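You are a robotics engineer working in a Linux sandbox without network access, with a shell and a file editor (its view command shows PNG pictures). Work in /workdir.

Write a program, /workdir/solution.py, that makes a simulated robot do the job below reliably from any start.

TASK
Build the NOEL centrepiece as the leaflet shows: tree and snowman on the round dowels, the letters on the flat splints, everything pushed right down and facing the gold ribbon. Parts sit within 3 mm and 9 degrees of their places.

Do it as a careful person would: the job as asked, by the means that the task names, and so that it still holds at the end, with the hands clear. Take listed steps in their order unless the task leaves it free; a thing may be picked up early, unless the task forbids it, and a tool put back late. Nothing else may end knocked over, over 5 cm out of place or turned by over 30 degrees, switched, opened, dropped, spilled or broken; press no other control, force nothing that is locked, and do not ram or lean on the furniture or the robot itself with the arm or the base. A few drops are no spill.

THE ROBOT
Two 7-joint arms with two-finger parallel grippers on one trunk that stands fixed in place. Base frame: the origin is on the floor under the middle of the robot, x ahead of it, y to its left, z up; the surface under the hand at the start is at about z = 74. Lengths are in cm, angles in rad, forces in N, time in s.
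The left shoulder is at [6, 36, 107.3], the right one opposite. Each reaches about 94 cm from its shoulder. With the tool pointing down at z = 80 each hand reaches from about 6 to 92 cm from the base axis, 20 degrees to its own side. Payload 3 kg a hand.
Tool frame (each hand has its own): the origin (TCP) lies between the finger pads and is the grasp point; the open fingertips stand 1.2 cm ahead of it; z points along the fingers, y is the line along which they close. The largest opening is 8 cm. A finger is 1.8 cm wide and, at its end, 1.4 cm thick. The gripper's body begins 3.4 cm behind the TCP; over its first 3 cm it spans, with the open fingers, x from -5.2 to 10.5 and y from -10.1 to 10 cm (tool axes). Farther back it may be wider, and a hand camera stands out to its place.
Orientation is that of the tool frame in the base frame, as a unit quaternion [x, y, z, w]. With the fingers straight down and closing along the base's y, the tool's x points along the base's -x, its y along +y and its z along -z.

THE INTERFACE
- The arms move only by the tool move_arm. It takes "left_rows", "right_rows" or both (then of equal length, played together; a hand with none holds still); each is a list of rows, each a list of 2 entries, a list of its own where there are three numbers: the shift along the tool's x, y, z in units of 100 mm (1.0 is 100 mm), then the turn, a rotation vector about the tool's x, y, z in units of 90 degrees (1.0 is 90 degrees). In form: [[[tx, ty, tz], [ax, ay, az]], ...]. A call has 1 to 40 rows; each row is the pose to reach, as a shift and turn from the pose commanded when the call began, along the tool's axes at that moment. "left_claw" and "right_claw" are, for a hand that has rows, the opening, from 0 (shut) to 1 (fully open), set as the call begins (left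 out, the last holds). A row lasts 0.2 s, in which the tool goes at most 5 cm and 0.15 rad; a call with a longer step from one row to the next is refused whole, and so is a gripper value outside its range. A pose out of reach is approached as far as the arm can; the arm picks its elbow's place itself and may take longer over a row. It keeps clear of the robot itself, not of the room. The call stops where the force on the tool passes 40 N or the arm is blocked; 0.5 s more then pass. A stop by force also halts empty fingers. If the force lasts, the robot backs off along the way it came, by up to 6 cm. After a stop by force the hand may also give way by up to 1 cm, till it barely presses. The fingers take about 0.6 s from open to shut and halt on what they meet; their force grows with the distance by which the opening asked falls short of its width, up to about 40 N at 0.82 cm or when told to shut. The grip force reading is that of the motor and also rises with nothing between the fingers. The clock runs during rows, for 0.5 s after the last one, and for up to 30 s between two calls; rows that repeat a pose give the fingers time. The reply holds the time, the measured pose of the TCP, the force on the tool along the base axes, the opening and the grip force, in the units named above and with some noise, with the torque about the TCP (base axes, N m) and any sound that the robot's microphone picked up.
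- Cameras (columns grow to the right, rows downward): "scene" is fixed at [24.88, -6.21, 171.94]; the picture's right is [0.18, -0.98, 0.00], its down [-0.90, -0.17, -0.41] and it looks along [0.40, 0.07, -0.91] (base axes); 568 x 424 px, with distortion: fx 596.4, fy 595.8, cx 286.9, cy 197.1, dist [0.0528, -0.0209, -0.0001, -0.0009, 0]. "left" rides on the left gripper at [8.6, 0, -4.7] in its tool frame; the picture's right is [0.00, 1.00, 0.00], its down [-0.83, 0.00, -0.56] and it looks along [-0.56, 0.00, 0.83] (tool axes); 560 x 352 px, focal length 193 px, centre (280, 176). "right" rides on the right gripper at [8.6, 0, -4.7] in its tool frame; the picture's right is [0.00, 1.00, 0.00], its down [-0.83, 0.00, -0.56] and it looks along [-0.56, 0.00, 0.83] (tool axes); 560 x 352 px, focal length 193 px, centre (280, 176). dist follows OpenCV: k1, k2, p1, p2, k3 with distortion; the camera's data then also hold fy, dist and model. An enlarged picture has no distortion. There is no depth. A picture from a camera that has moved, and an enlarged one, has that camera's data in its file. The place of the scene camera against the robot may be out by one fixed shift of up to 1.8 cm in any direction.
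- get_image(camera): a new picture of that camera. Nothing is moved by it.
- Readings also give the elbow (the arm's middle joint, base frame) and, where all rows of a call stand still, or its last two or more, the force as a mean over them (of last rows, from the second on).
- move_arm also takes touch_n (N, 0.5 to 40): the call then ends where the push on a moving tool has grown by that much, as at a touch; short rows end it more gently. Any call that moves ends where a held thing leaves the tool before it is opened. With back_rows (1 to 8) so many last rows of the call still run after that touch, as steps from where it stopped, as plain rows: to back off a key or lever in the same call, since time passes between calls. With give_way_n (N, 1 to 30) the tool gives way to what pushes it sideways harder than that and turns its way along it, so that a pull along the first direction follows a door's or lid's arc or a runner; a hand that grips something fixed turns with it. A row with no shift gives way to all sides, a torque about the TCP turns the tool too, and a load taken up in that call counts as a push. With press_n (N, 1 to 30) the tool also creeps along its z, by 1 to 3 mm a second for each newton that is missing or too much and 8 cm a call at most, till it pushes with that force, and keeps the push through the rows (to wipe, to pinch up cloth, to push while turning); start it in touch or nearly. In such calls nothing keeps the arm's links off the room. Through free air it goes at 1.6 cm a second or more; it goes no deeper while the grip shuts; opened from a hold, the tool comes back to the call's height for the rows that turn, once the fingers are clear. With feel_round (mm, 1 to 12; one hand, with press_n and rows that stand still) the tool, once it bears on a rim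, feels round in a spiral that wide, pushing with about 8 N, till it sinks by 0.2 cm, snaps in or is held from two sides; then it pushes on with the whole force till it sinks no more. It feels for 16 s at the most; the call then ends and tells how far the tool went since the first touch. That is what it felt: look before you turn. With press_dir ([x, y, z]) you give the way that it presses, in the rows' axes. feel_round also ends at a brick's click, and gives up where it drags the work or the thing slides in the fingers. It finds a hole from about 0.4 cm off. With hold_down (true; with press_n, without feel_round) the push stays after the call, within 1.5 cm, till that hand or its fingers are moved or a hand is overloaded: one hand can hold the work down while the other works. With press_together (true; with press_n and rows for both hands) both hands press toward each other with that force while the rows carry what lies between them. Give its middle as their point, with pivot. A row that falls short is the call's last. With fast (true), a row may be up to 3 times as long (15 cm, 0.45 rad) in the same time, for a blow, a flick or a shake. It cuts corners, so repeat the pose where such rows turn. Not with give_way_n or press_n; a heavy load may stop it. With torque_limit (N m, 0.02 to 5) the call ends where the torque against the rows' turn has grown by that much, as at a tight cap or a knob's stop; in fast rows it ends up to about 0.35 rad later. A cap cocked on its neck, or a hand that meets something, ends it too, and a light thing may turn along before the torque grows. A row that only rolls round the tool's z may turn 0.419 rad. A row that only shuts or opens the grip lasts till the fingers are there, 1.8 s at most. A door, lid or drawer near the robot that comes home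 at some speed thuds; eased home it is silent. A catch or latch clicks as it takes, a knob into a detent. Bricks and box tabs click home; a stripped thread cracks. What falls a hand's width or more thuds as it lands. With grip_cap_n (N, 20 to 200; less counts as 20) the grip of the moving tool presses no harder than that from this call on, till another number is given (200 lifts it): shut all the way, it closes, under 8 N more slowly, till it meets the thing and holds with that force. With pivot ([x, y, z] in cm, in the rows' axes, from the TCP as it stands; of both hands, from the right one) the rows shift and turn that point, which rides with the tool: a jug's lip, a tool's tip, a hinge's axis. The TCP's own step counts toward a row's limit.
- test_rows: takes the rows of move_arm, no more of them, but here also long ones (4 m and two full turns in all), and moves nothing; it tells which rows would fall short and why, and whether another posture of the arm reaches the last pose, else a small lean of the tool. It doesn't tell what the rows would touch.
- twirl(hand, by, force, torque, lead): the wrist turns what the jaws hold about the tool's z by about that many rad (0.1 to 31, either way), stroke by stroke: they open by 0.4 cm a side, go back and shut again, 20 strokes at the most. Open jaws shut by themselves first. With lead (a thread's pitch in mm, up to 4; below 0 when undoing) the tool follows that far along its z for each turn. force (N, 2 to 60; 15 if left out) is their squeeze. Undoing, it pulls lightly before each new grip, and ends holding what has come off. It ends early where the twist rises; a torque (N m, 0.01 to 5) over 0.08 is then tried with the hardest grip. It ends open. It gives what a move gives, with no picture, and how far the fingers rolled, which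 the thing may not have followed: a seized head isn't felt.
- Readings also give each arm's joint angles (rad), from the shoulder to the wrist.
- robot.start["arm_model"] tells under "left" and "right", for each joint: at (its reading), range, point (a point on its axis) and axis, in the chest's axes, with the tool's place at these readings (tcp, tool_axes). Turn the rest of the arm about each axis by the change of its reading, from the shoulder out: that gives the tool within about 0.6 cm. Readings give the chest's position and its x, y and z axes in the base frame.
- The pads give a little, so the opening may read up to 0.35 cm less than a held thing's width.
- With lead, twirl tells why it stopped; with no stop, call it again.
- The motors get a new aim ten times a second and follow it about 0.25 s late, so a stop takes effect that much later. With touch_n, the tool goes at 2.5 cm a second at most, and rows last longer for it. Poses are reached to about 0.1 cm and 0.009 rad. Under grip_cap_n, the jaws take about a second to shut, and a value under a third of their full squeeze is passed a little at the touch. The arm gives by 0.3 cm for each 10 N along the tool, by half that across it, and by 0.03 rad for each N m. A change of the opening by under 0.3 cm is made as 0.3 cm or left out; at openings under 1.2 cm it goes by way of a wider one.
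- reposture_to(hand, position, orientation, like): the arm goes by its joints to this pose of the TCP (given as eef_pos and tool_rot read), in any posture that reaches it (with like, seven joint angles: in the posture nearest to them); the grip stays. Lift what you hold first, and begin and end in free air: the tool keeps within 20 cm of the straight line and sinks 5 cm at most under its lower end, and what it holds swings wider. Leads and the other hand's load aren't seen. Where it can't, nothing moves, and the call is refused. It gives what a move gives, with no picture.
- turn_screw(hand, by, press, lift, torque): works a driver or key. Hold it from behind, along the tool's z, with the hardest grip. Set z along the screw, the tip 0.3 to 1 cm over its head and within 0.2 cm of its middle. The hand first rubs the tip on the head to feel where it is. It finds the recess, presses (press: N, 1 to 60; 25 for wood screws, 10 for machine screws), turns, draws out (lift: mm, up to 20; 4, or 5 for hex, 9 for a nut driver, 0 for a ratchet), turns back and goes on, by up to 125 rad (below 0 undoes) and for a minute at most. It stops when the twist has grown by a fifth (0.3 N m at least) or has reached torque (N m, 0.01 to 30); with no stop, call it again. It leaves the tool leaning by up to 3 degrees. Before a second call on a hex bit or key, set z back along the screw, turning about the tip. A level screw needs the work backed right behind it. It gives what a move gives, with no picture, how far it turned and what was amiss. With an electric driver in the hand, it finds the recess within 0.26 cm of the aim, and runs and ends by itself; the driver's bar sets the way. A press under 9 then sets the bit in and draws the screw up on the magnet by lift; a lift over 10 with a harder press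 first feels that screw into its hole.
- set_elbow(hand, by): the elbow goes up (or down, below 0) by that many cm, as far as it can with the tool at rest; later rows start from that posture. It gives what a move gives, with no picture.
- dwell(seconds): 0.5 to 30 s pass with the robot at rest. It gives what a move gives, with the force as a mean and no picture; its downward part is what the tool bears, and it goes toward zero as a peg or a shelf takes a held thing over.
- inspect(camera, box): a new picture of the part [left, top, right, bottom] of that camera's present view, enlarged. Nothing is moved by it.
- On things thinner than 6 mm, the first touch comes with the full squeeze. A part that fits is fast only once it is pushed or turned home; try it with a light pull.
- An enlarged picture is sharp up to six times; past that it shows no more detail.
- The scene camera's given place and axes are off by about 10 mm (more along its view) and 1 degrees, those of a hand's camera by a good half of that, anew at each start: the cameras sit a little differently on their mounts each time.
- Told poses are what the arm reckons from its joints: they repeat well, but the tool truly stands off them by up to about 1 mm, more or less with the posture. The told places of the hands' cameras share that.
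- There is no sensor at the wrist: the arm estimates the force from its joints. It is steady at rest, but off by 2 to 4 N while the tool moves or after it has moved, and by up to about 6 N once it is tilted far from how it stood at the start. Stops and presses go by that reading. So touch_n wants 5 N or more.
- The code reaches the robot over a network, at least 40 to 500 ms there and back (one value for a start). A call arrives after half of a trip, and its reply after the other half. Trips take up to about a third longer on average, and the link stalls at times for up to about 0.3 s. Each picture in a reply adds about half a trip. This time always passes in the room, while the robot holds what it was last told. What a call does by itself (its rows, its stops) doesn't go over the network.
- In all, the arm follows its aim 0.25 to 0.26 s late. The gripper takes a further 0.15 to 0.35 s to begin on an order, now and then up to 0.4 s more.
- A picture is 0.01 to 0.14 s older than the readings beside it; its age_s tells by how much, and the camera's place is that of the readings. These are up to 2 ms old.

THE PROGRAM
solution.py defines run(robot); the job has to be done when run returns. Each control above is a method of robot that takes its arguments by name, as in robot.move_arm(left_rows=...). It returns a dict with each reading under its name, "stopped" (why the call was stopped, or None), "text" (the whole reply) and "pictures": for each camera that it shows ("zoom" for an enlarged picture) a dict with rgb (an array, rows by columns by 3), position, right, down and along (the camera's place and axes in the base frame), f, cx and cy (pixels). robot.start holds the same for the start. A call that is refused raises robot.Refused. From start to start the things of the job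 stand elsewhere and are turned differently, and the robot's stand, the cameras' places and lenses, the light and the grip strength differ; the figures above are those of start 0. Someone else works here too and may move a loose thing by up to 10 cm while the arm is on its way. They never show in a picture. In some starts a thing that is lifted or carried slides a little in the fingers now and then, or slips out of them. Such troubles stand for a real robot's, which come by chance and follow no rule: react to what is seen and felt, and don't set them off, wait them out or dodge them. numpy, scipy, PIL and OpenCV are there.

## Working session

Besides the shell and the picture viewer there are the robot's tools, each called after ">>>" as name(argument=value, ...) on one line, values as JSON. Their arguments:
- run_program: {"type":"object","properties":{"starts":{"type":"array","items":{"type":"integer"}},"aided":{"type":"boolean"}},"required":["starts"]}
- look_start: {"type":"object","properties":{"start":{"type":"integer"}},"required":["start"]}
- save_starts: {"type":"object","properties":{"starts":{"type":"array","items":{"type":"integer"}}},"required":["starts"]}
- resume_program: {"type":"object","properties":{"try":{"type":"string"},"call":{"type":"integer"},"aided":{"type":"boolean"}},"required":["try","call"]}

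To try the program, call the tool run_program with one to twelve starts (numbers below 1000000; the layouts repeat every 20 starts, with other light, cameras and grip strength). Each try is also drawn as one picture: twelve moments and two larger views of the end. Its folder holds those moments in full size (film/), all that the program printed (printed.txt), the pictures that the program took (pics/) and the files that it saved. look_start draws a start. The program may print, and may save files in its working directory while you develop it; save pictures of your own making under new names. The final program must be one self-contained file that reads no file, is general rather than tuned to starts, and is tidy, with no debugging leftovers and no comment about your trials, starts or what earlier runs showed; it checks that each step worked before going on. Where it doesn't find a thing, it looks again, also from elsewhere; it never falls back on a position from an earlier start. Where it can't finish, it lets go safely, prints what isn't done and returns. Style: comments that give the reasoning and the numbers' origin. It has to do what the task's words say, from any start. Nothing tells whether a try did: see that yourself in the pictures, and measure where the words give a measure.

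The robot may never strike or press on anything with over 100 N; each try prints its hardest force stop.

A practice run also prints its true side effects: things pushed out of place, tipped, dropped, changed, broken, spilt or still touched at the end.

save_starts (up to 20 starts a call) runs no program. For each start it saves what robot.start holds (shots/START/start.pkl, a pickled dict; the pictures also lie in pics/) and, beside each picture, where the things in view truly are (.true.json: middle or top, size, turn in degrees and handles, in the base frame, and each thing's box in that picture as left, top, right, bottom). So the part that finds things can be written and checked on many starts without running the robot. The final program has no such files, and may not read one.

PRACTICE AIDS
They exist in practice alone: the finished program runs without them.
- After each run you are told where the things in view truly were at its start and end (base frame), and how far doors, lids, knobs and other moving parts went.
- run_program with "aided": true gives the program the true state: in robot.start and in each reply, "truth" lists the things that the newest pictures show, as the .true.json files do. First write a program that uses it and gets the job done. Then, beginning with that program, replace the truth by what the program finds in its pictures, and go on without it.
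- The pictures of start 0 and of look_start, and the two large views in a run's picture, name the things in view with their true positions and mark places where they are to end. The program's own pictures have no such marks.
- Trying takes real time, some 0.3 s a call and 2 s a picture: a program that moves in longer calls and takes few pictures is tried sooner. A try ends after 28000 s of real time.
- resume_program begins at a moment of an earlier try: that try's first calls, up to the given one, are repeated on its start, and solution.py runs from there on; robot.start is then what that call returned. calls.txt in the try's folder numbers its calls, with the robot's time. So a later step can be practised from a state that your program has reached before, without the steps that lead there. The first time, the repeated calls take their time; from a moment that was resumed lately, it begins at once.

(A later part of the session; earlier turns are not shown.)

```bash
cd /workdir; ls dev dev/src; wc -l dev/src/*
```

```text
dev:
base0.py
base1.py
build.sh
cal0.py
check.py
drop.txt
e.py
evaldrag.py
evalfind.py
evalfit.py
evalfix.py
evalmem.py
evalplan.py
evalpush.py
evalrefit.py
evalrelay.py
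evalsearch.py
evalsq.py
evalstep.py
evaltwin.py
exp1.py
exp2.py
exp3.py
exp4.py
exp5.py
exp_base.py
hook_ball.py
hook_drop.py
hook_exp.py
hook_exp2.py
hook_expa.py
hook_flip.py
hook_foam.py
hook_hatgrip.py
hook_let.py
hook_log.py
hook_meet.py
hook_snow.py
hook_survey.py
hook_t.py
hook_tip.py
lg.sh
lib.py
log.txt
mont.py
resume.txt
shapefit.py
src
src_ctx10a
src_ctx11a
src_ctx12a
src_ctx13a
src_ctx14a
src_ctx15a
src_ctx16a
src_ctx17_before
src_ctx17a
src_ctx4
src_ctx5
src_ctx6
src_ctx7a
src_ctx8a
src_ctx9a
stat_ball.py
stat_ball2.py
stat_creep.py
stat_drop.py
stat_exam.py
stat_expa.py
stat_force.py
stat_grip.py
stat_hat.py
stat_ins.py
stat_jolt.py
stat_jump.py
stat_let.py
stat_seen.py
stat_sink.py
stat_sink1.py
stat_splint.py
stat_splint2.py
stat_stick.py
sub.py
t.py
t1.py
t2.py
t_strokes.py

dev/src:
a_head.py
b_shape.py
b_yparts.py
c_view.py
c_wsearch.py
c_xplinth.py
d_arm.py
d_hand.py
e_bench.py
f_plan.py
g_job.py
    86 dev/src/a_head.py
   146 dev/src/b_shape.py
    71 dev/src/b_yparts.py
   192 dev/src/c_view.py
   139 dev/src/c_wsearch.py
   123 dev/src/c_xplinth.py
   215 dev/src/d_arm.py
    64 dev/src/d_hand.py
   391 dev/src/e_bench.py
   242 dev/src/f_plan.py
   696 dev/src/g_job.py
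  2365 total
```

```bash
cd /workdir/dev; cat src/a_head.py src/d_arm.py src/d_hand.py
```

```text
"""Builds the NOEL centrepiece in the leaflet's order."""
import contextlib
import copy
import itertools
from collections import namedtuple

import cv2
import numpy as np
from scipy import linalg, ndimage
from scipy.optimize import least_squares
from scipy.spatial import ConvexHull, KDTree
from scipy.spatial.transform import Rotation

# ---------------------------------------------------------------- geometry
# Lengths are in cm. A pose is a 4 x 4 matrix.

EX, EY, EZ = np.eye(3)


def unit(v):
    return np.asarray(v, float) / max(np.linalg.norm(v), 1e-12)


def turn(rotvec):
    return Rotation.from_rotvec(np.asarray(rotvec, float)).as_matrix()


def rotvec_of(matrix):
    return Rotation.from_matrix(matrix[:3, :3]).as_rotvec()


def pose(place=(0, 0, 0), axes=None):
    result = np.eye(4)
    result[:3, 3] = place
    if axes is not None:
        result[:3, :3] = axes
    return result


def squared(p):
    """The pose with its axes made square again, after rounding or many products."""
    return pose(p[:3, 3], turn(rotvec_of(p)))


def inverse(p):
    return pose(-p[:3, :3].T @ p[:3, 3], p[:3, :3].T)


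def apply(p, points):
    return np.asarray(points, float) @ p[:3, :3].T + p[:3, 3]


def shifted(p, shift):
    return pose(p[:3, 3] + np.asarray(shift, float), p[:3, :3])


def at_height(p, z):
    return shifted(p, EZ * (z - p[2, 3]))


def wrap(angle):
    return (angle + np.pi) % (2 * np.pi) - np.pi


def swing(a, b):
    """The shortest turn, as a rotation vector, that takes direction a to direction b."""
    axis = np.cross(a, b)
    if np.linalg.norm(axis) < 1e-9:
        axis = np.cross(a, EX if abs(a[0]) < 0.9 else EY) * 1e-9
    return unit(axis) * np.arctan2(np.linalg.norm(axis), np.dot(a, b))


def tilt_of(p):
    """How far a part's own z leans from upright."""
    return np.arccos(np.clip(p[2, 2], -1, 1))


def yaw_of(p):
    """A part's turn about the vertical, once its lean is taken out."""
    upright = turn(swing(p[:3, 2], EZ)) @ p[:3, :3]
    return np.arctan2(upright[1, 0], upright[0, 0])


def gap(a, b):
    """The distance and the angle between two poses."""
    return np.linalg.norm(a[:3, 3] - b[:3, 3]), np.linalg.norm(rotvec_of(a[:3, :3] @ b[:3, :3].T))
# ---------------------------------------------------------------- the arms

DOWN = np.diag([-1.0, 1.0, -1.0])  # fingers straight down, closing along the base's y
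# A hand camera in its tool frame, from the robot's data. Columns: right, down, along.
MOUNT = pose((8.58, 0, -4.63), np.array([[0, 1, 0], [-0.8268, 0, -0.5625], [-0.5625, 0, 0.8268]]).T)
CAMERA_F, CAMERA_SIZE = 193.4, (560, 352)
FULL_OPENING, MOST_ROWS = 8.0, 40
STEEPEST = 1.1  # leaning further at the table, the hand would bring the forearm down among the things
UNTWISTED = [0, -0.8, 0, 2.65, 0, 1.3, 0]  # joint angles with the hand pointing down near the shoulder

Load = namedtuple("Load", "part grip pose")  # what a hand holds, how, and its pose in the tool frame


class Mishap(Exception):
    """A step did not go as planned."""


def tool_pose(place, yaw=0.0, lean=(0, 0, 0)):
    """The tool pointing down, turned by yaw about the vertical, then leaned by a rotation vector."""
    return pose(place, turn(lean) @ turn(EZ * yaw) @ DOWN)


def yaw_and_lean(tool):
    lean = swing(-EZ, tool[:3, 2])
    flat = turn(-lean) @ tool[:3, :3] @ DOWN
    return np.arctan2(flat[1, 0], flat[0, 0]), lean


class Arm:
    """One arm with its camera. Rows are relative to the commanded pose, which no reading
    gives, so that pose is tracked here as the aim."""

    def __init__(self, robot, name, both):
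        self.robot, self.name, self.both = robot, name, both
        self.side = 1 if name == "left" else -1
        self.shoulder = np.array([6.0, 36.0 * self.side, 107.3])
        self.mount, self.gains = MOUNT, np.ones(3)  # the camera's true mount and white, once calibrated
        self.trim = np.eye(4)  # from the TCP's reading to the TCP that goes with the camera's told place
        self.load = None
        self.read(robot.start)
        self.aim = self.measured

    def read(self, reply):
        axes = Rotation.from_quat(reply[self.name + "_tool_rot"]).as_matrix()
        self.measured = pose(reply[self.name + "_eef_pos"], axes) @ self.trim
        self.joints = np.array(reply[self.name + "_joint angles"])
        self.force = np.array(reply[self.name + "_contact_force"])
        self.width, self.squeeze = reply[self.name + "_gripper_width"], reply[self.name + "_grasp_force"]

    def wrist_yaw(self, tool):
        """The tool's yaw, unwrapped to what the last joint can reach, and the margin to that
        joint's stops. The joint reads about the yaw less the bearing from the shoulder, and
        runs from -3.65 to 2.08 rad (mirrored in the two arms)."""
        away = tool[:3, 3] - self.shoulder
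        middle = np.arctan2(away[1], away[0]) - self.side * 0.785
        off = wrap(yaw_and_lean(tool)[0] - middle)
        return middle + off, 2.86 - abs(off)

    def stretch(self, tool):
        """How far the wrist is from the shoulder. By the arm's model it lies 21 cm behind the TCP
        and 8.8 cm off the tool's axis, on the arm's side."""
        away = apply(tool, EZ * -21) - self.shoulder
        return np.hypot(away @ tool[:3, 2], np.linalg.norm(np.cross(away, tool[:3, 2])) - 8.8)

    def strain(self, tool, steepest=STEEPEST, leeway=0.5):
        """A cost for leaning the tool and for nearing a joint's stop. The elbow is straight at a stretch
        of 72 cm and shut at 21; there the arm swings into a posture that reaches less."""
        margin, lean, stretch = self.wrist_yaw(tool)[1], np.arccos(np.clip(-tool[2, 2], -1, 1)), self.stretch(tool)
        if margin < 0.1 or lean > steepest or not 23 < stretch < 70:
            return np.inf
        return (2 * max(leeway - margin, 0) - 0.02 * margin + 0.1 * max(stretch - 60, 28 - stretch, 0) + 0.01 * stretch
                + 1.5 * lean ** 2)

    def between(self, start, goals, step=4.0, turn_step=0.13):
        """Poses on straight lines from start through the goals, turning the way round that the wrist allows."""
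        poses = []
        for a, b in zip([start, *goals], goals):
            ends = np.array([(*p[:3, 3], self.wrist_yaw(p)[0], *yaw_and_lean(p)[1]) for p in (a, b)])
            change = ends[1] - ends[0]
            angle = abs(change[3]) + np.linalg.norm(change[4:])
            count = int(np.ceil(max(np.linalg.norm(change[:3]) / step, angle / turn_step, 1e-6)))
            poses += [tool_pose(v[:3], v[3], v[4:]) for v in np.linspace(*ends, count + 1)[1:]]
        return poses

    def rows(self, poses):
        rows, turned = [], np.zeros(3)
        for step in (self.trim @ inverse(self.aim) @ p @ inverse(self.trim) for p in poses):
            # Past half a turn, the rotation vector has to run on rather than flip.
            short = rotvec_of(step)
            turned = min((short, short - 2 * np.pi * unit(short)), key=lambda v: np.linalg.norm(v - turned))
            rows.append([list(step[:3, 3] / 10), list(turned / (np.pi / 2))])
        return {self.name + "_rows": rows}

    def reaches(self, *goals, least_stretch=22.5):
        """Whether the arm can follow straight lines through the goals."""
        if min(map(self.stretch, self.between(self.aim, goals, 3, 0.3))) < min(least_stretch, self.stretch(self.aim)):
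            return False
        try:
            return "fall short" not in self.robot.test_rows(**self.rows(self.between(self.aim, goals, 20, 0.7)))["text"]
        except self.robot.Refused:
            return False

    def twist(self):
        """Where the upper arm passes the vertical, the joints at its two ends wind up against each other,
        by up to about 0.8 rad; a long lean does that to the forearm. Wound up, they meet their stops early."""
        return np.abs(self.joints[[2, 4]]).max()

    def untwist(self, goal):
        """Goes to a pose in free air by the joints, with the elbow up."""
        told = goal @ inverse(self.trim)
        try:
            reply = self.robot.reposture_to(hand=self.name, position=list(told[:3, 3]), like=UNTWISTED,
                                            orientation=list(Rotation.from_matrix(told[:3, :3]).as_quat()))
        except self.robot.Refused:
            return
        for arm in self.both:
            arm.read(reply)
            arm.aim = arm.measured

    def play(self, poses, **options):
        """One call through the poses. Returns why it stopped, or None."""
        try:
            reply = self.robot.move_arm(**self.rows(poses), **options)
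        except self.robot.Refused as refusal:
            raise Mishap(f"a move was refused ({refusal})")
        for arm in self.both:
            arm.read(reply)
            # After a stop, and at rest in free air, the commanded pose is the measured one.
            if reply["stopped"] or gap(poses[0], poses[-1])[0] > 2 and "touch_n" not in options:
                arm.aim = arm.measured
            elif arm is self:
                arm.aim = poses[-1]
        distance, angle = gap(poses[-1], self.measured)
        return reply["stopped"] or ("the arm fell short" if distance > 1 or angle > 0.05 else None)

    def attempt(self, *goals, step=4.0, opening=None, **options):
        """Moves along straight lines through the goals. Returns why it stopped, or None."""
        if opening is not None:
            options[self.name + "_claw"] = float(opening / FULL_OPENING)
        poses = [*self.between(self.aim, goals, step), goals[-1]]  # the repeat lets it settle
        alarms = 0
        while poses:
            why = self.play(poses[:MOST_ROWS], **options)
            if not why:
                poses = poses[MOST_ROWS:]
            elif "left the tool" in why and alarms < 3 and (not self.load or self.holds()):
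                # Foam that settles in the jaws is reported as lost, too: go on from here.
                nearest = np.argmin([np.dot(gap(self.aim, p), (1, 10)) for p in poses[:MOST_ROWS]])
                poses, alarms = self.between(self.aim, [*poses[nearest + 1:], poses[-1]], step), alarms + 1
            else:
                return why
        return None

    def move(self, *goals, **options):
        why = self.attempt(*goals, **options)
        if why:
            raise Mishap(why)

    def wait(self):
        self.read(self.robot.dwell(seconds=0.5))

    def claw(self, opening, cap=200, rest=2):
        """Sets the fingers, which start up to 0.75 s late and take up to 1 s. Returns whether they
        came to rest for that many half seconds: on foam they overshoot and may hunt."""
        self.play([self.aim] * 4, **{self.name + "_claw": float(opening / FULL_OPENING)}, grip_cap_n=cap)
        widths = [self.width]
        for _ in range(3 * rest):
            self.wait()
            widths.append(self.width)
            if len(widths) > rest and np.ptp(widths[-rest - 1:]) < 0.08:
                return True
        return False

    def close(self, opening, width):
        """Closes on a width to an opening, or shut. Returns whether the fingers came to rest."""
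        # Closing, they may stop 1.5 mm past their aim; opening, they don't. So a slight squash is reached from below.
        if 0 < width - opening < 0.2:
            self.claw(opening - 0.35)
        # Only the wooden sticks are under 1 cm. With the full squeeze, a jam is felt before they slip.
        return self.claw(opening, rest=5) if opening else self.claw(0, cap=200 if width < 1 else 20)

    def holds(self):
        """Whether the fingers press on something. Empty, they read under 0.3 N unless they are shut."""
        for _ in range(3):
            if self.squeeze > 0.6 and self.width > 0.08:
                return True
            self.wait()
        return False

    def view(self, reply, camera):
        """The view in a reply. Hand and eye have to agree, so the readings are trimmed to it."""
        view = View(reply["pictures"][camera], self)
        change = inverse(self.measured) @ view.tool
        self.trim, self.aim, self.measured = squared(self.trim @ change), squared(self.aim @ change), view.tool
        return view

    def picture(self, points=None):
        """A picture, enlarged to the given points if there are any."""
        if points is None:
            return self.view(self.robot.get_image(camera=self.name), self.name)
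        seen = apply(inverse(self.measured @ self.mount), points)
        size = np.array(CAMERA_SIZE, float)
        pixels = np.clip(CAMERA_F * seen[:, :2] / np.maximum(seen[:, 2:], 1) + size / 2, 0, size)
        low, high = pixels.min(0), pixels.max(0)
        half = size / 2 * np.clip(((high - low) / size).max(), 1 / 6, 1)  # sharp up to six times
        middle = np.clip((low + high) / 2, half, size - half)
        window = [int(round(v)) for v in (*(middle - half), *(middle + half))]
        return self.view(self.robot.inspect(camera=self.name, box=window), "zoom")

    def panorama(self):
        """The camera's whole view at twice the size, from its four quarters."""
        width, height = CAMERA_SIZE[0] // 2, CAMERA_SIZE[1] // 2
        quarters = [self.robot.inspect(camera=self.name, box=[x, y, x + width, y + height])["pictures"]["zoom"]
                    for y in (0, height) for x in (0, width)]
        return View({**quarters[0], "rgb": stitch([quarter["rgb"] for quarter in quarters])}, self)
# ---------------------------------------------------------------- room for the hand

# One finger in the tool frame, its pad's face on y = 0: the tip, then the shank that flares out behind.
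FINGER = Shape([("white", box((-0.92, -0.03, -0.9), (0.92, 1.48, 1.2))),
                ("white", np.vstack([box((-0.95, 0.6, -0.9), (0.95, 1.48, -0.89)),
                                     box((-1.1, 1.6, -3.6), (1.1, 2.8, -2.3))]))], spacing=0.15)
PAD_MIDDLE = 0.3  # ahead of the TCP
# The rest of the hand as it shows in the other hand's camera, grown by 2 mm: the palm's front and
# back, the box beside it, the camera's stalk, the camera and the wrist.
HAND_SKIN = np.vstack([Convex(corners).skin(spacing) for corners, spacing in (
    (box((-2.5, -10.4, -6), (2.5, 10.4, -3.2)), 0.5), (box((-3.2, -10.4, -11), (3.2, 10.4, -5.8)), 0.7),
    (box((-5.4, -1.8, -8.2), (-2.5, 1.8, -4.4)), 0.5), (box((2, -0.9, -9.2), (8, 0.9, -4.8)), 0.5),
    (box((7.1, -2, -8.2), (11.5, 2, -3.4)), 0.5), (lathe([(5.7, -10.8), (7, -28)], 16), 1.0))])


def in_the_way(view, shape):
    """What the hand puts between its camera and a shape: its fingers and what they hold."""
    things = [(FINGER, pose(EY * side * view.opening / 2, turn(EZ * np.pi * (side < 0)))) for side in (1, -1)]
    if view.load and view.load.part.shape is not shape:
        things.append((view.load.part.shape, view.load.pose))
    return [(thing, view.tool @ where) for thing, where in things]


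def finger_points(*openings):
    """Points all over the fingers, at each of the openings."""
    return np.vstack([(FINGER.skin + EY * opening / 2) * (1, side, 1) for side in (1, -1) for opening in openings])


def hand_points(*openings):
    return np.vstack([HAND_SKIN, finger_points(*openings)])


class Relief:
    """How high things stand over each cell of the table. The hand always comes and leaves straight
    down and up, so what is clear of this relief is clear on the way, too."""
    CELL, CORNER, SIZE = 0.125, np.array([10.0, -70.0]), np.array([880, 1120])

    def __init__(self, things, floor):
        heights = np.full(self.SIZE, floor, np.float32)
        for shape, placed in things:
            for piece in shape.pieces:
                corners = self.cells(apply(placed, piece.corners))
                window = tuple(map(slice, corners.min(0), corners.max(0) + 1))
                places = np.moveaxis(np.mgrid[window], 0, -1) * self.CELL + self.CORNER - placed[:2, 3]
                normals = piece.normals @ placed[:3, :3].T
                slopes = np.where(np.abs(normals[:, 2]) < 1e-6, 1e-6, normals[:, 2])
                levels = placed[2, 3] - (places @ normals[:, :2].T + piece.offsets) / slopes
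                top, bottom = levels[..., slopes > 0].min(-1), levels[..., slopes < 0].max(-1)
                heights[window] = np.maximum(heights[window], np.where(top > bottom, top, floor))
        self.grown = {0: heights}

    def cells(self, points):
        return np.clip(np.rint((points[..., :2] - self.CORNER) / self.CELL).astype(int), 0, self.SIZE - 1)

    def heights(self, points, berth=0):
        """The height of the highest thing within a berth of each point, seen from above."""
        if berth not in self.grown:
            size = 2 * round(berth / self.CELL) + 1
            self.grown[berth] = cv2.dilate(self.grown[0], cv2.getStructuringElement(cv2.MORPH_ELLIPSE, (size, size)))
        return self.grown[berth][tuple(self.cells(points).T)]

    def rise(self, points, berth):
        """How far points have to be raised to be clear by a berth; below 0 if they are clear."""
        return (self.heights(points, berth) - points[:, 2]).max()
```

```bash
cd /workdir/dev; cat src/e_bench.py
```

```text
# ---------------------------------------------------------------- what is on the table

UPRIGHT = [np.eye(3)]
LEANING = UPRIGHT + turns_about_z(turn(EX * 0.42), 8)  # a flat part may lie across the board's edge
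ALL_ROUND = np.arange(24) * np.pi / 12
ACROSS, ALONG = (np.pi / 2, -np.pi / 2), (0, np.pi)  # closing on a part's front and back, or on its sides
PITCHES = np.radians((0, 12, -12, 24, -24, 36, -36, 48, -48, 58, -58))
HOLE_DEPTH = 2.1
# A ball rests, and is held, as if it had facets: between its flat ends five rings of eight.
FACET_TILTS = np.radians((39, 64, 90, 116, 141))
FACETS = lathe([(np.sin(tilt), -np.cos(tilt)) for tilt in FACET_TILTS], 8)
MOST_TURN = 0.15  # the task's 9 degrees, less what a fit may be out

Grip = namedtuple("Grip", "tool width shut cost")  # the tool's pose in the part's frame


def grips(point, bearings, width, squash=None, cost=0.0, facing=0.0, pitches=PITCHES, short=0.0):
    """Ways to close across a width with the pads' middle at a point of a part, or so far short of it.
    Foam is squashed by so much; without a squash the jaws shut with their least force. Facing
    is the cost of a camera that can't see the part's front."""
    found = []
    for bearing, pitch in itertools.product(bearings, pitches):
        axes = turn(EZ * bearing) @ turn(EY * pitch) @ DOWN
        found.append(Grip(pose(point - (PAD_MIDDLE + short) * axes[:, 2], axes), width, width - squash if squash else 0,
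                          cost + facing * (1 - np.cos(bearing)) / 2))
    return found


def any_way(point, bearings, width, squash=None, cost=0.0, short=0.0):
    """Grips from all round their closing line, for a part that has fallen. Where it lies aslant,
    one finger would reach the ground first, so there are also some with just the fingertips."""
    return [grip for less in (0, 0.4)
            for grip in grips(point, bearings, width, squash, cost + 2 * less, pitches=ALL_ROUND, short=short + less)]


def along_line(point, line, *details):
    """The same for a closing line that need not be level in the part's frame."""
    return [grip._replace(tool=pose(point, turn(swing(EY, line))) @ grip.tool) for grip in any_way(np.zeros(3), (0,), *details)]


class Thing:
    """Something to be found in the pictures. Its pose is None as long as that is unknown."""

    def __init__(self, name, shape, stances):
        self.name, self.shape, self.stances = name, shape, stances
        self.pose = self.last_place = None
        self.mirages = []  # places where it seemed to be, until a closer look

    def place(self):
        """Where its middle is, or was last."""
        return self.last_place if self.pose is None else apply(self.pose, self.shape.middle)

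    def lose(self):
        self.last_place, self.pose = self.place(), None


class Part(Thing):
    """A piece of the kit. Its seat is in the plinth's frame, on a peg or in a hole. It fits in
    that many turns (symmetry), and may be let go that far over its seat to slide down (slide).
    Its grips serve to seat it, its spare grips only to take it up and pass it on."""

    def __init__(self, name, shape, stances, symmetry, holds, spares, seat, peg=None, slide=0.0, foam=True):
        super().__init__(name, shape, stances)
        self.symmetry, self.grips, self.spares, self.seat = symmetry, holds, spares, np.asarray(seat, float)
        self.peg, self.slide, self.foam = peg, slide, foam
        self.height, self.ball = shape.corners[:, 2].max(), shape.paint == "white"
        # How far it travels from its first touch of the peg or the hole to its seat.
        self.depth = peg.seat[2] + peg.height - self.seat[2] if peg else HOLE_DEPTH
        self.done = self.moved = False
        self.most_turn = 0.07 if self.ball else 0.11  # later work may turn it, and bar the way to a ball
        self.origin = None  # where it last stood on the board
        self.steps = self.aims = self.adjustments = 0
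        self.drags = []  # from where it has been dragged, and which way

    def turns(self, placed):
        """The poses that look the same as this one."""
        return [pose(placed[:3, 3], placed[:3, :3] @ axes) for axes in turns_about_z(np.eye(3), self.symmetry)]

    def end_for_end(self, placed):
        """A stick looks the same that way round, too."""
        return placed @ pose(EZ * self.height, turn(EY * np.pi))

    def forgo(self, grip):
        """Drops a grip that has failed; there are many like it."""
        self.grips, self.spares = ([other for other in group if other is not grip] for group in (self.grips, self.spares))

    def doubt(self, grip):
        """Makes all grips dearer that are turned like one that came to grief, so that a fault doesn't repeat itself."""
        self.grips, self.spares = ([other._replace(cost=other.cost + 0.4 * (gap(other.tool, grip.tool)[1] < 0.1))
                                    for other in group] for group in (self.grips, self.spares))

    def vain_ways(self):
        """The ways it has been dragged without leaving its place."""
        return [way for place, way in self.drags if np.linalg.norm(place - self.place()) < 0.5]

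    def fallen(self):
        return tilt_of(self.pose) > (0.3 if self.ball else 0.6)


def tier(name, shape, level, dowel):
    # The pads have to reach the rim, which is only 0.7 high. A deep squash squeezes big round
    # parts out sideways, so these get about 3 N. The palm meets the dowel before the lower tiers
    # are down: once they are 1.5 cm on, they slide the rest.
    width = 2 * shape.corners[:, 0].max()
    squash = min(0.18 * width, 0.8) if width > 3 else None
    holds = grips(EZ * 1.2, ALL_ROUND, width, squash) + grips(EZ * 1.45, ALL_ROUND, width, squash, 0.5)
    spares = any_way(EZ * 0.1, ALL_ROUND, width, squash or 0.5)
    return Part(name, shape, LEANING, 24, holds, spares, HOLES[0] + EZ * level, dowel, slide=7.3 - level)


def ball(name, shape, level, dowel, slide):
    """A ball is held across its middle. Fallen, any two opposite facets will do."""
    middle, width = shape.pieces[0].middle, 2 * shape.corners[:, 1].max()
    # The squeeze turns it to the nearest eighth of a turn from its front. With another part on it,
    # only the fingertips get at it, from far aside: that will do to turn it.
    holds = [grip for k, bearing in enumerate(ALL_ROUND) for cost, pitches, short in ((0, PITCHES, 0), (5, PITCHES[-2:], 0.8))
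             for grip in grips(middle, [bearing], width, 1.0, cost + 2 * (k % 3 > 0), 0.8, pitches, short)]
    spares = [grip for line in FACETS for grip in along_line(middle, line, width, 1.0, 0.5 * abs(line[2]))]
    if shape is HEAD:  # the nose has to be between the pads, or beside them
        holds, spares = ([grip for grip in group if abs(grip.tool[0, 1]) < 0.72 or abs(grip.tool[0, 0]) > 0.55]
                         for group in (holds, spares))
    return Part(name, shape, UPRIGHT, 1, holds, spares, HOLES[1] + EZ * level, dowel, slide=slide)


def letter(name, shape, symmetry, splint, tops, sides, hidden=0.0):
    """A letter is seated by its faces at one of its tops. Its slot is only a fifth wider than the splint,
    so the squash has to be slight. Under whole pads the foam then yields at 2 N and creeps out; with its
    top edge on the pads it keeps its shape, and is held with 5 N. By its sides (middle, height, width)
    it holds only with a squash that shortens its slot too much, unless they are close together.
    Hidden is the cost of a camera on its left, where a neighbour may be in the way."""
    holds = [grip for u, z, (bearing, cost) in itertools.product(tops, (5.6, 5.9), zip(ACROSS, (0, hidden)))
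             for grip in grips((0, -u, z), [bearing], 2.0, 0.15, cost + 0.2 * abs(u) + z - 5.6)]
    inside = shape.core[np.unique(shape.core[:, 1:].round(), axis=0, return_index=True)[1]]
    spares = [grip for _, y, z in inside if z < 3 for grip in any_way((0, y, z), ACROSS, 2.0, 0.6)]
    spares += [grip for u in tops for line in (EZ, -EZ) for grip in along_line((0, -u, 3.1), line, 6.2, 0.85, 0.6, 0.3)]
    for u, z, width in sides:
        holds += grips((0, -u, z), ALONG, width, 0.15, 0.6, 0.5) if width < 3 else []
        spares += any_way((0, -u, z), ALONG, width, 0.85 if width > 3 else 0.45, 0.3, short=0.3)
    stances = turns_about_z(np.eye(3), 30 // symmetry, 2 * np.pi / symmetry)
    return Part(name, shape, stances, symmetry, holds, spares, splint.seat + EZ * HOLE_DEPTH, splint)


def stick(name, shape, symmetry, holds, heights, hole, slide):
    """Where it lies, the fingertips stop over it and feel the rest of their way down."""
    spares = [grip for z in heights for bearings, width in zip((ACROSS, ALONG), np.ptp(shape.corners, axis=0))
              for grip in grips(EZ * z, bearings, width, pitches=ACROSS, short=1.05)]
    return Part(name, shape, [], symmetry, holds, spares, hole - EZ * HOLE_DEPTH, slide=slide, foam=False)


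def kit():
    """The parts in the leaflet's order. Among the splints and the letters that is free: the palm
    has no room beside the snowman, so the splint and the letter there are held by their sides,
    which needs an empty rack for the one and no neighbour for the other."""
    dowels = [stick(f"the {name}'s dowel", DOWEL, 24, grips(EZ * 8.8, ALL_ROUND, 0.6), (3.5, 5, 2), hole, 0.5)
              for name, hole in zip(("tree", "snowman"), HOLES)]
    splint_holds = grips(EZ * 3.0, ACROSS, 0.3) + grips(EZ * 3.0, ALONG, 0.8, cost=0.8)
    n, o, e, l = (stick(f"the {name}'s splint", SPLINT, 2, splint_holds, (0.4,), hole, 0.6)
                  for name, hole in zip("NOEL", HOLES[2:]))
    tiers = [tier(f"the {size} tier", shape, 2 * k, dowels[0])
             for k, (size, shape) in enumerate(zip(("largest", "large", "small", "smallest"), TIERS))]
    star = Part("the star", STAR, turns_about_z(np.eye(3), 12, np.pi), 2,
                [grip for y, z in ((0, 3.2), (0, 3.7), (0.7, 3.4), (-0.7, 3.4))
                 for grip in grips((0, y, z), ACROSS, 1.0, cost=abs(y) + z - 3.2)],
                any_way(EZ * 0.7, np.add.outer(ALONG, (0, 0.1, -0.1)).ravel(), 2.24, short=0.35) + any_way(EZ * 0.2, ACROSS, 2.0, cost=0.3),
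                HOLES[0] + EZ * 8, dowels[0], foam=False)
    body, head = ball("the body", BODY, 0, dowels[1], 4.0), ball("the head", HEAD, 4.5, dowels[1], 0.5)
    # The full squeeze would shrink the hat's hole to under 1 mm round the dowel's point; 3 N hold it well.
    # Pitched, a finger's corner would press on the brim from the lower hold.
    hat = Part("the hat", HAT, LEANING, 24,
               grips(EZ * 1.4, ALL_ROUND, 2.22, 0.35, pitches=[0]) + grips(EZ * 1.7, ALL_ROUND, 2.22, 0.35, 0.2),
               any_way(EZ * -0.25, ALL_ROUND, 3.4, 0.7) + any_way(EZ * 1.6, ALL_ROUND, 2.22, cost=0.2),
               HOLES[1] + EZ * 8, dowels[1])
    return [*dowels, *tiers, star, body, head, hat, o, n, e, l,
            letter("the N", LETTER_N, 1, n, (0, 3.6), ((1.8, 5.0, 5.1), (1.8, 1.5, 5.1))),
            letter("the L", LETTER_L, 1, l, (-1.4,), ((-1.4, 5.2, 1.6), (0, 0.75, 4.4), (-1.4, 2.6, 1.6))),
            letter("the O", LETTER_O, 2, o, (0, -0.8, 0.8), ((0, 4.0, 5.1), (0, 2.2, 5.1))),
            letter("the E", LETTER_E, 1, e, (0, -1.35, 1.35), ((0, 5.3, 4.5), (0, 0.75, 4.5)), 0.6)]


def overlap(a, b):
    """Whether two (shape, pose) pairs claim the same room. A thin shape also fits just inside
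    the edge of a thick one of its paint, as a splint does in its rack."""
    (one, here), (other, there) = a, b
    middle = apply(inverse(there) @ here, one.middle)
    if np.linalg.norm(middle - other.middle) > one.radius + other.radius:
        return False
    return (other.holds(apply(inverse(there) @ here, one.core)) or one.holds(apply(inverse(here) @ there, other.core))
            or len(one.pieces) == 1 and any(piece.paint == one.paint and piece.distance(middle) < 0.05 for piece in other.pieces))


class Bench:
    """Where everything stands, as last seen."""
    CELL = 0.3
    SURE = 0.45  # a shape is there if this share of its edges shows; chance gives up to about a third

    def __init__(self, plinth):
        self.frame = pose(plinth[:3, 3], turn(EZ * yaw_of(plinth)))
        self.parts = kit()
        self.leaflet = Thing("the leaflet", LEAFLET, [turn(EZ * yaw) for yaw in np.radians(np.arange(-21, 22, 1.5))])
        stances = turns_about_z(np.eye(3), 18, np.pi)
        # Each rack with what it holds and where.
        self.racks = [(Thing("the dowels' rack", DOWEL_RACK, stances), DOWEL, (1.92, -1.92)),
                      (Thing("the splints' rack", SPLINT_RACK, stances), SPLINT, (-3.9, -1.3, 1.3, 3.9))]
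        self.things = [self.leaflet, *(rack for rack, _, _ in self.racks), *self.parts]

    def solids(self, *but):
        """The shape and pose of all that is known."""
        return [(BOARD, self.frame), (PLINTH, self.frame)] + [
            (thing.shape, thing.pose) for thing in self.things if thing.pose is not None and thing not in but]

    def relief(self, *but):
        return Relief(self.solids(*but), self.frame[2, 3] + TABLE_TOP)

    def off_board(self, points):
        """How far points lie outside the board, seen from above; below 0 if they are over it."""
        return np.max(np.abs(apply(inverse(self.frame), points)[..., :2] - (3, 0)) - (15, 38), -1)

    def cells(self, low, high, cell):
        """Points on the table, the board and the plinth, in a rectangle of the plinth's frame."""
        grid = np.mgrid[low[0]:high[0]:cell, low[1]:high[1]:cell, :1].reshape(3, -1).T
        off_board, off_plinth = self.off_board(apply(self.frame, grid)), np.max(np.abs(grid[:, :2]) - (6.2, 12.8), 1)
        levels = ((TABLE_TOP, off_board > -1), (BOARD_TOP, (off_board < 1) & (off_plinth > 0)), (0, off_plinth < 1))
        return apply(self.frame, np.vstack([grid[where] + EZ * z for z, where in levels]))

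    def seat(self, part):
        return self.frame @ pose(part.seat)

    def loose(self, thing):
        """Whether a thing is known to stand free on the table."""
        return thing.stances and thing.pose is not None and not (thing in self.parts and self.threaded(thing))

    def loose_near(self, part, distance):
        return [other for other in self.parts
                if other is not part and self.loose(other) and np.linalg.norm(other.place() - part.place()) < distance]

    def turned(self, part):
        """How far a part is from facing the ribbon."""
        return min(abs(wrap(yaw_of(p) - yaw_of(self.frame))) for p in part.turns(part.pose)) if part.symmetry < 3 else 0

    def threaded(self, part):
        """Whether a part is on its peg or in its hole. A letter that is back to front has to come off again."""
        x, y, z = apply(inverse(self.frame), part.pose[:3, 3]) - part.seat
        return (np.hypot(x, y) < 0.7 and -0.5 < z < part.depth - 0.2 and tilt_of(part.pose) < 0.35
                and (part.shape.paint != "red" or self.turned(part) < 1))

    def fit(self, thing, guess, views, **options):
        return fit(thing.shape, guess, views, self.solids(thing, self.leaflet)[1:], **options)

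    def rests(self, shape, placed, relief):
        """Whether a shape lies on what is under it, with its weight between the points that bear."""
        points = apply(placed, shape.skin)
        gaps = points[:, 2] - relief.heights(points, 0.125)
        bearing = points[gaps < max(gaps.min(), -0.2) + 0.25] - points.mean(0)
        return gaps.min() < 0.5 and (bearing @ lathe([(1, 0)], 12).T).max(0).min() > -0.15

    def guesses(self, thing, cells, views):
        """Rough poses, in batches from the likely to the unlikely. A part that has gone from where it was
        may have fallen on any side, or against something, and seldom lands far off."""
        shape, standing = thing.shape, search(thing.shape, thing.stances, cells, views)
        if thing not in self.parts or thing.last_place is None or thing.ball:
            yield standing
            return
        near = np.linalg.norm((cells - thing.last_place)[:, :2], axis=1) < 18
        lying = stances_on(resting_sides(shape), shape, thing.symmetry)
        yield standing + search(shape, lying, cells[near], views)
        yield search(shape, stances_on(spiral(80), shape, thing.symmetry), cells[near], views)
        yield search(shape, lying, cells[~near], views)

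    def candidates(self, thing, cells, views):
        """Scored poses for a thing that clash with nothing known."""
        shape, relief, found = thing.shape, self.relief(), []
        for batch in self.guesses(thing, cells, views):
            for guess in batch:
                chosen = best_views(views, apply(guess, shape.middle))
                placed, score, seen = self.fit(thing, guess, chosen, spread=(0.5, 0.5, 0.5, 0.2, 0.2, 0.2))
                score -= 0.15 * (not self.rests(shape, placed, relief))
                if (score > self.SURE and seen > 3 * shape.radius
                        and not any(overlap((shape, placed), solid) for solid in self.solids())
                        and not any(np.linalg.norm(apply(placed, shape.middle) - place) < 1 for place in thing.mirages)):
                    found.append((score, thing, placed))
            if any(entry[0] > 1.6 * self.SURE for entry in found):
                break
        return sorted(found, key=lambda entry: -entry[0])[:6]

    def find_leaflet(self, views):
        cells = self.cells((24, -20), (44, 20), 0.5)
        fits = [fit(LEAFLET, guess, views, reaches=(1, 0.6, 0.3, 0.2), spread=(1, 1, 0.1, 0.005, 0.005, 0.05))
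                for guess in search(LEAFLET, self.leaflet.stances, cells, views, tile=40)]
        placed, score, _ = max(fits, key=lambda entry: entry[1], default=(None, 0, 0))
        if score > self.SURE:
            self.leaflet.pose = placed

    def find_in_racks(self, views):
        for rack, shape, places in self.racks:
            sticks = [part for part in self.parts if part.shape is shape]
            # The sticks stand on the board, whose height is known better than a rack's.
            level = self.frame[2, 3] + BOARD_TOP
            for guess in (at_height(rack.pose, level) @ pose((0, y, 0)) for y in places if rack.pose is not None):
                missing = next((part for part in sticks if part.pose is None), None)
                if missing and not any(part.pose is not None and overlap((shape, guess), (shape, part.pose)) for part in sticks):
                    placed, score, _ = self.fit(missing, guess, best_views(views, apply(guess, shape.middle)),
                                                spread=(0.1, 0.1, 0.02, 0.04, 0.04, 0.05), pivot=np.zeros(3))
                    if score > self.SURE:
                        missing.pose = placed

    def find_on_seats(self, views):
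        """A part that was lost sight of may be on its seat after all."""
        for part in self.parts:
            if part.pose is None and part.last_place is not None and (not part.peg or part.peg.done):
                chosen = best_views(views, apply(self.seat(part), part.shape.middle))
                fits = [self.fit(part, shifted(self.seat(part), EZ * z), chosen, spread=(0.2, 0.2, 0.3, 0.05, 0.05, 0.15))
                        for z in np.arange(0, part.depth, 0.5)]
                placed, score, seen = max(fits, key=lambda entry: entry[1])
                if score > 1.3 * self.SURE and seen > 3 * part.shape.radius:
                    part.pose = self.refined(part, placed, chosen)[0]

    def find(self, views):
        """Looks for all that is missing. A small letter or tier also fits on a bigger one, so things of
        one paint are shared out among their candidates together."""
        if self.leaflet.pose is None:
            self.find_leaflet(views)
        # Whatever moved one thing may have moved others. Past 35 cm a view is out by more than they may have.
        for thing in filter(self.loose, self.things[1:]):
            near = [view for view in best_views(views, thing.place()) if view.scale(thing.place()) > view.f / 35]
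            self.refit(thing, near * (len(near) > 1), False)
        self.find_on_seats(views)
        self.find_in_racks(views)
        missing = [thing for thing in self.things[1:] if thing.pose is None and (thing.stances or thing.last_place is not None)]
        ground = self.cells((-18, -50), (32, 50), self.CELL)
        tops = np.c_[ground[:, :2], self.relief(self.leaflet).heights(ground)]  # what falls may land on another thing
        ground = np.vstack([ground, tops[tops[:, 2] > ground[:, 2] + 1]])
        for paint in dict.fromkeys(thing.shape.paint for thing in missing):
            cells = painted_cells(paint, ground, views, self.CELL, self.solids())
            options = [self.candidates(thing, cells, views) for thing in missing if thing.shape.paint == paint]
            shares = ([entry for entry in share if entry] for share in itertools.product(*([*o, None] for o in options)))
            for share in sorted(shares, key=lambda share: -sum(entry[0] for entry in share)):
                if not any(overlap((a.shape, here), (b.shape, there))
                           for (_, a, here), (_, b, there) in itertools.combinations(share, 2)):
                    for _, thing, placed in share:
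                        thing.pose = placed
                    break
        for thing in (thing for thing in missing if thing.pose is not None):
            thing.pose = self.settled(thing, self.refined(thing, thing.pose, best_views(views, thing.place()))[0])
        self.find_in_racks(views)

    def refined(self, thing, placed, views):
        """A pose that is nearly right, fitted closely, and its score."""
        def closely(guess):
            return self.fit(thing, guess, views, reaches=(0.25, 0.15, 0.1), spread=(0.2, 0.2, 0.2, 0.1, 0.1, 0.1), slack=0.03)[:2]

        shape = thing.shape
        if shape.paint == "red":  # half a turn out, a letter still fits with two thirds of its edges
            twins = [closely(placed @ pose(shape.middle, turn(half)) @ pose(-shape.middle)) for half in np.pi * np.eye(3)]
            placed = max((placed, closely(placed)[1] + 0.03), *twins, key=lambda entry: entry[1])[0]
        if shape.paint in ("white", "red"):  # a ball over its hole is on its dowel
            placed = best_turn(shape, placed, views, self.solids(thing), np.hypot(*(placed - self.seat(thing))[:2, 3]) < 0.7)
        return closely(placed)

    @staticmethod
    def settled(thing, placed):
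        """A thing that seems to lean by under 7 degrees stands upright. A round one that doesn't is taken to
        have its y axis level, as its grips are laid out from there; a ball, the nearest line through two facets."""
        if not thing.stances and placed[2, 2] < 0:
            placed = thing.end_for_end(placed)
        axes, up, ball = placed[:3, :3], placed[:3, 2], thing.shape.paint == "white"
        if tilt_of(placed) < 0.12:
            axes = turn(EZ * yaw_of(placed))
        elif getattr(thing, "symmetry", 1) > 2 or ball and abs(up[2]) < 0.9:
            level = unit(np.cross(EZ, up + 1e-6 * EX))
            choices = np.c_[np.cross(level, up), level, up] @ turns_about_z(np.eye(3), 8 if ball else 1)
            axes = choices[np.argmax(choices[:, :, 0] @ axes[:, 0])]
        pivot = thing.shape.pieces[0].middle if ball else thing.shape.middle
        return squared(pose(apply(placed, pivot), axes) @ pose(-pivot))

    def refit(self, thing, views, close=True):
        """Fits a thing where it last stood. Returns whether it is there; one that is hidden is taken to be."""
        # One picture can't tell how far off a splint is, so that stays near the place that several gave it.
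        shifts = (0.1, 0.1, 0.1) if thing.shape is SPLINT else (0.3, 0.3, 0.07)
        placed, score, seen = self.fit(thing, thing.pose, views, spread=(*shifts, 0.03, 0.03, 0.1), slack=0.02)
        if seen > 2 * thing.shape.radius:
            if score < 0.75 * self.SURE:
                thing.lose()
            elif close or gap(placed, thing.pose)[0] > 0.3:
                thing.pose = placed
        return thing.pose is not None

    def faults(self, part):
        """What is wrong with a part's pose. A fit may be out by 2 mm, and nothing on its peg is as far off as 3."""
        off = apply(inverse(self.frame), part.place()) - part.seat - part.shape.middle
        return [text for text, wrong in (("not pushed down", abs(off[2]) > 0.3), ("off its place", np.hypot(*off[:2]) > 0.45),
                                         ("turned", self.turned(part) > part.most_turn), ("leaning", tilt_of(part.pose) > 0.14)) if wrong]
```

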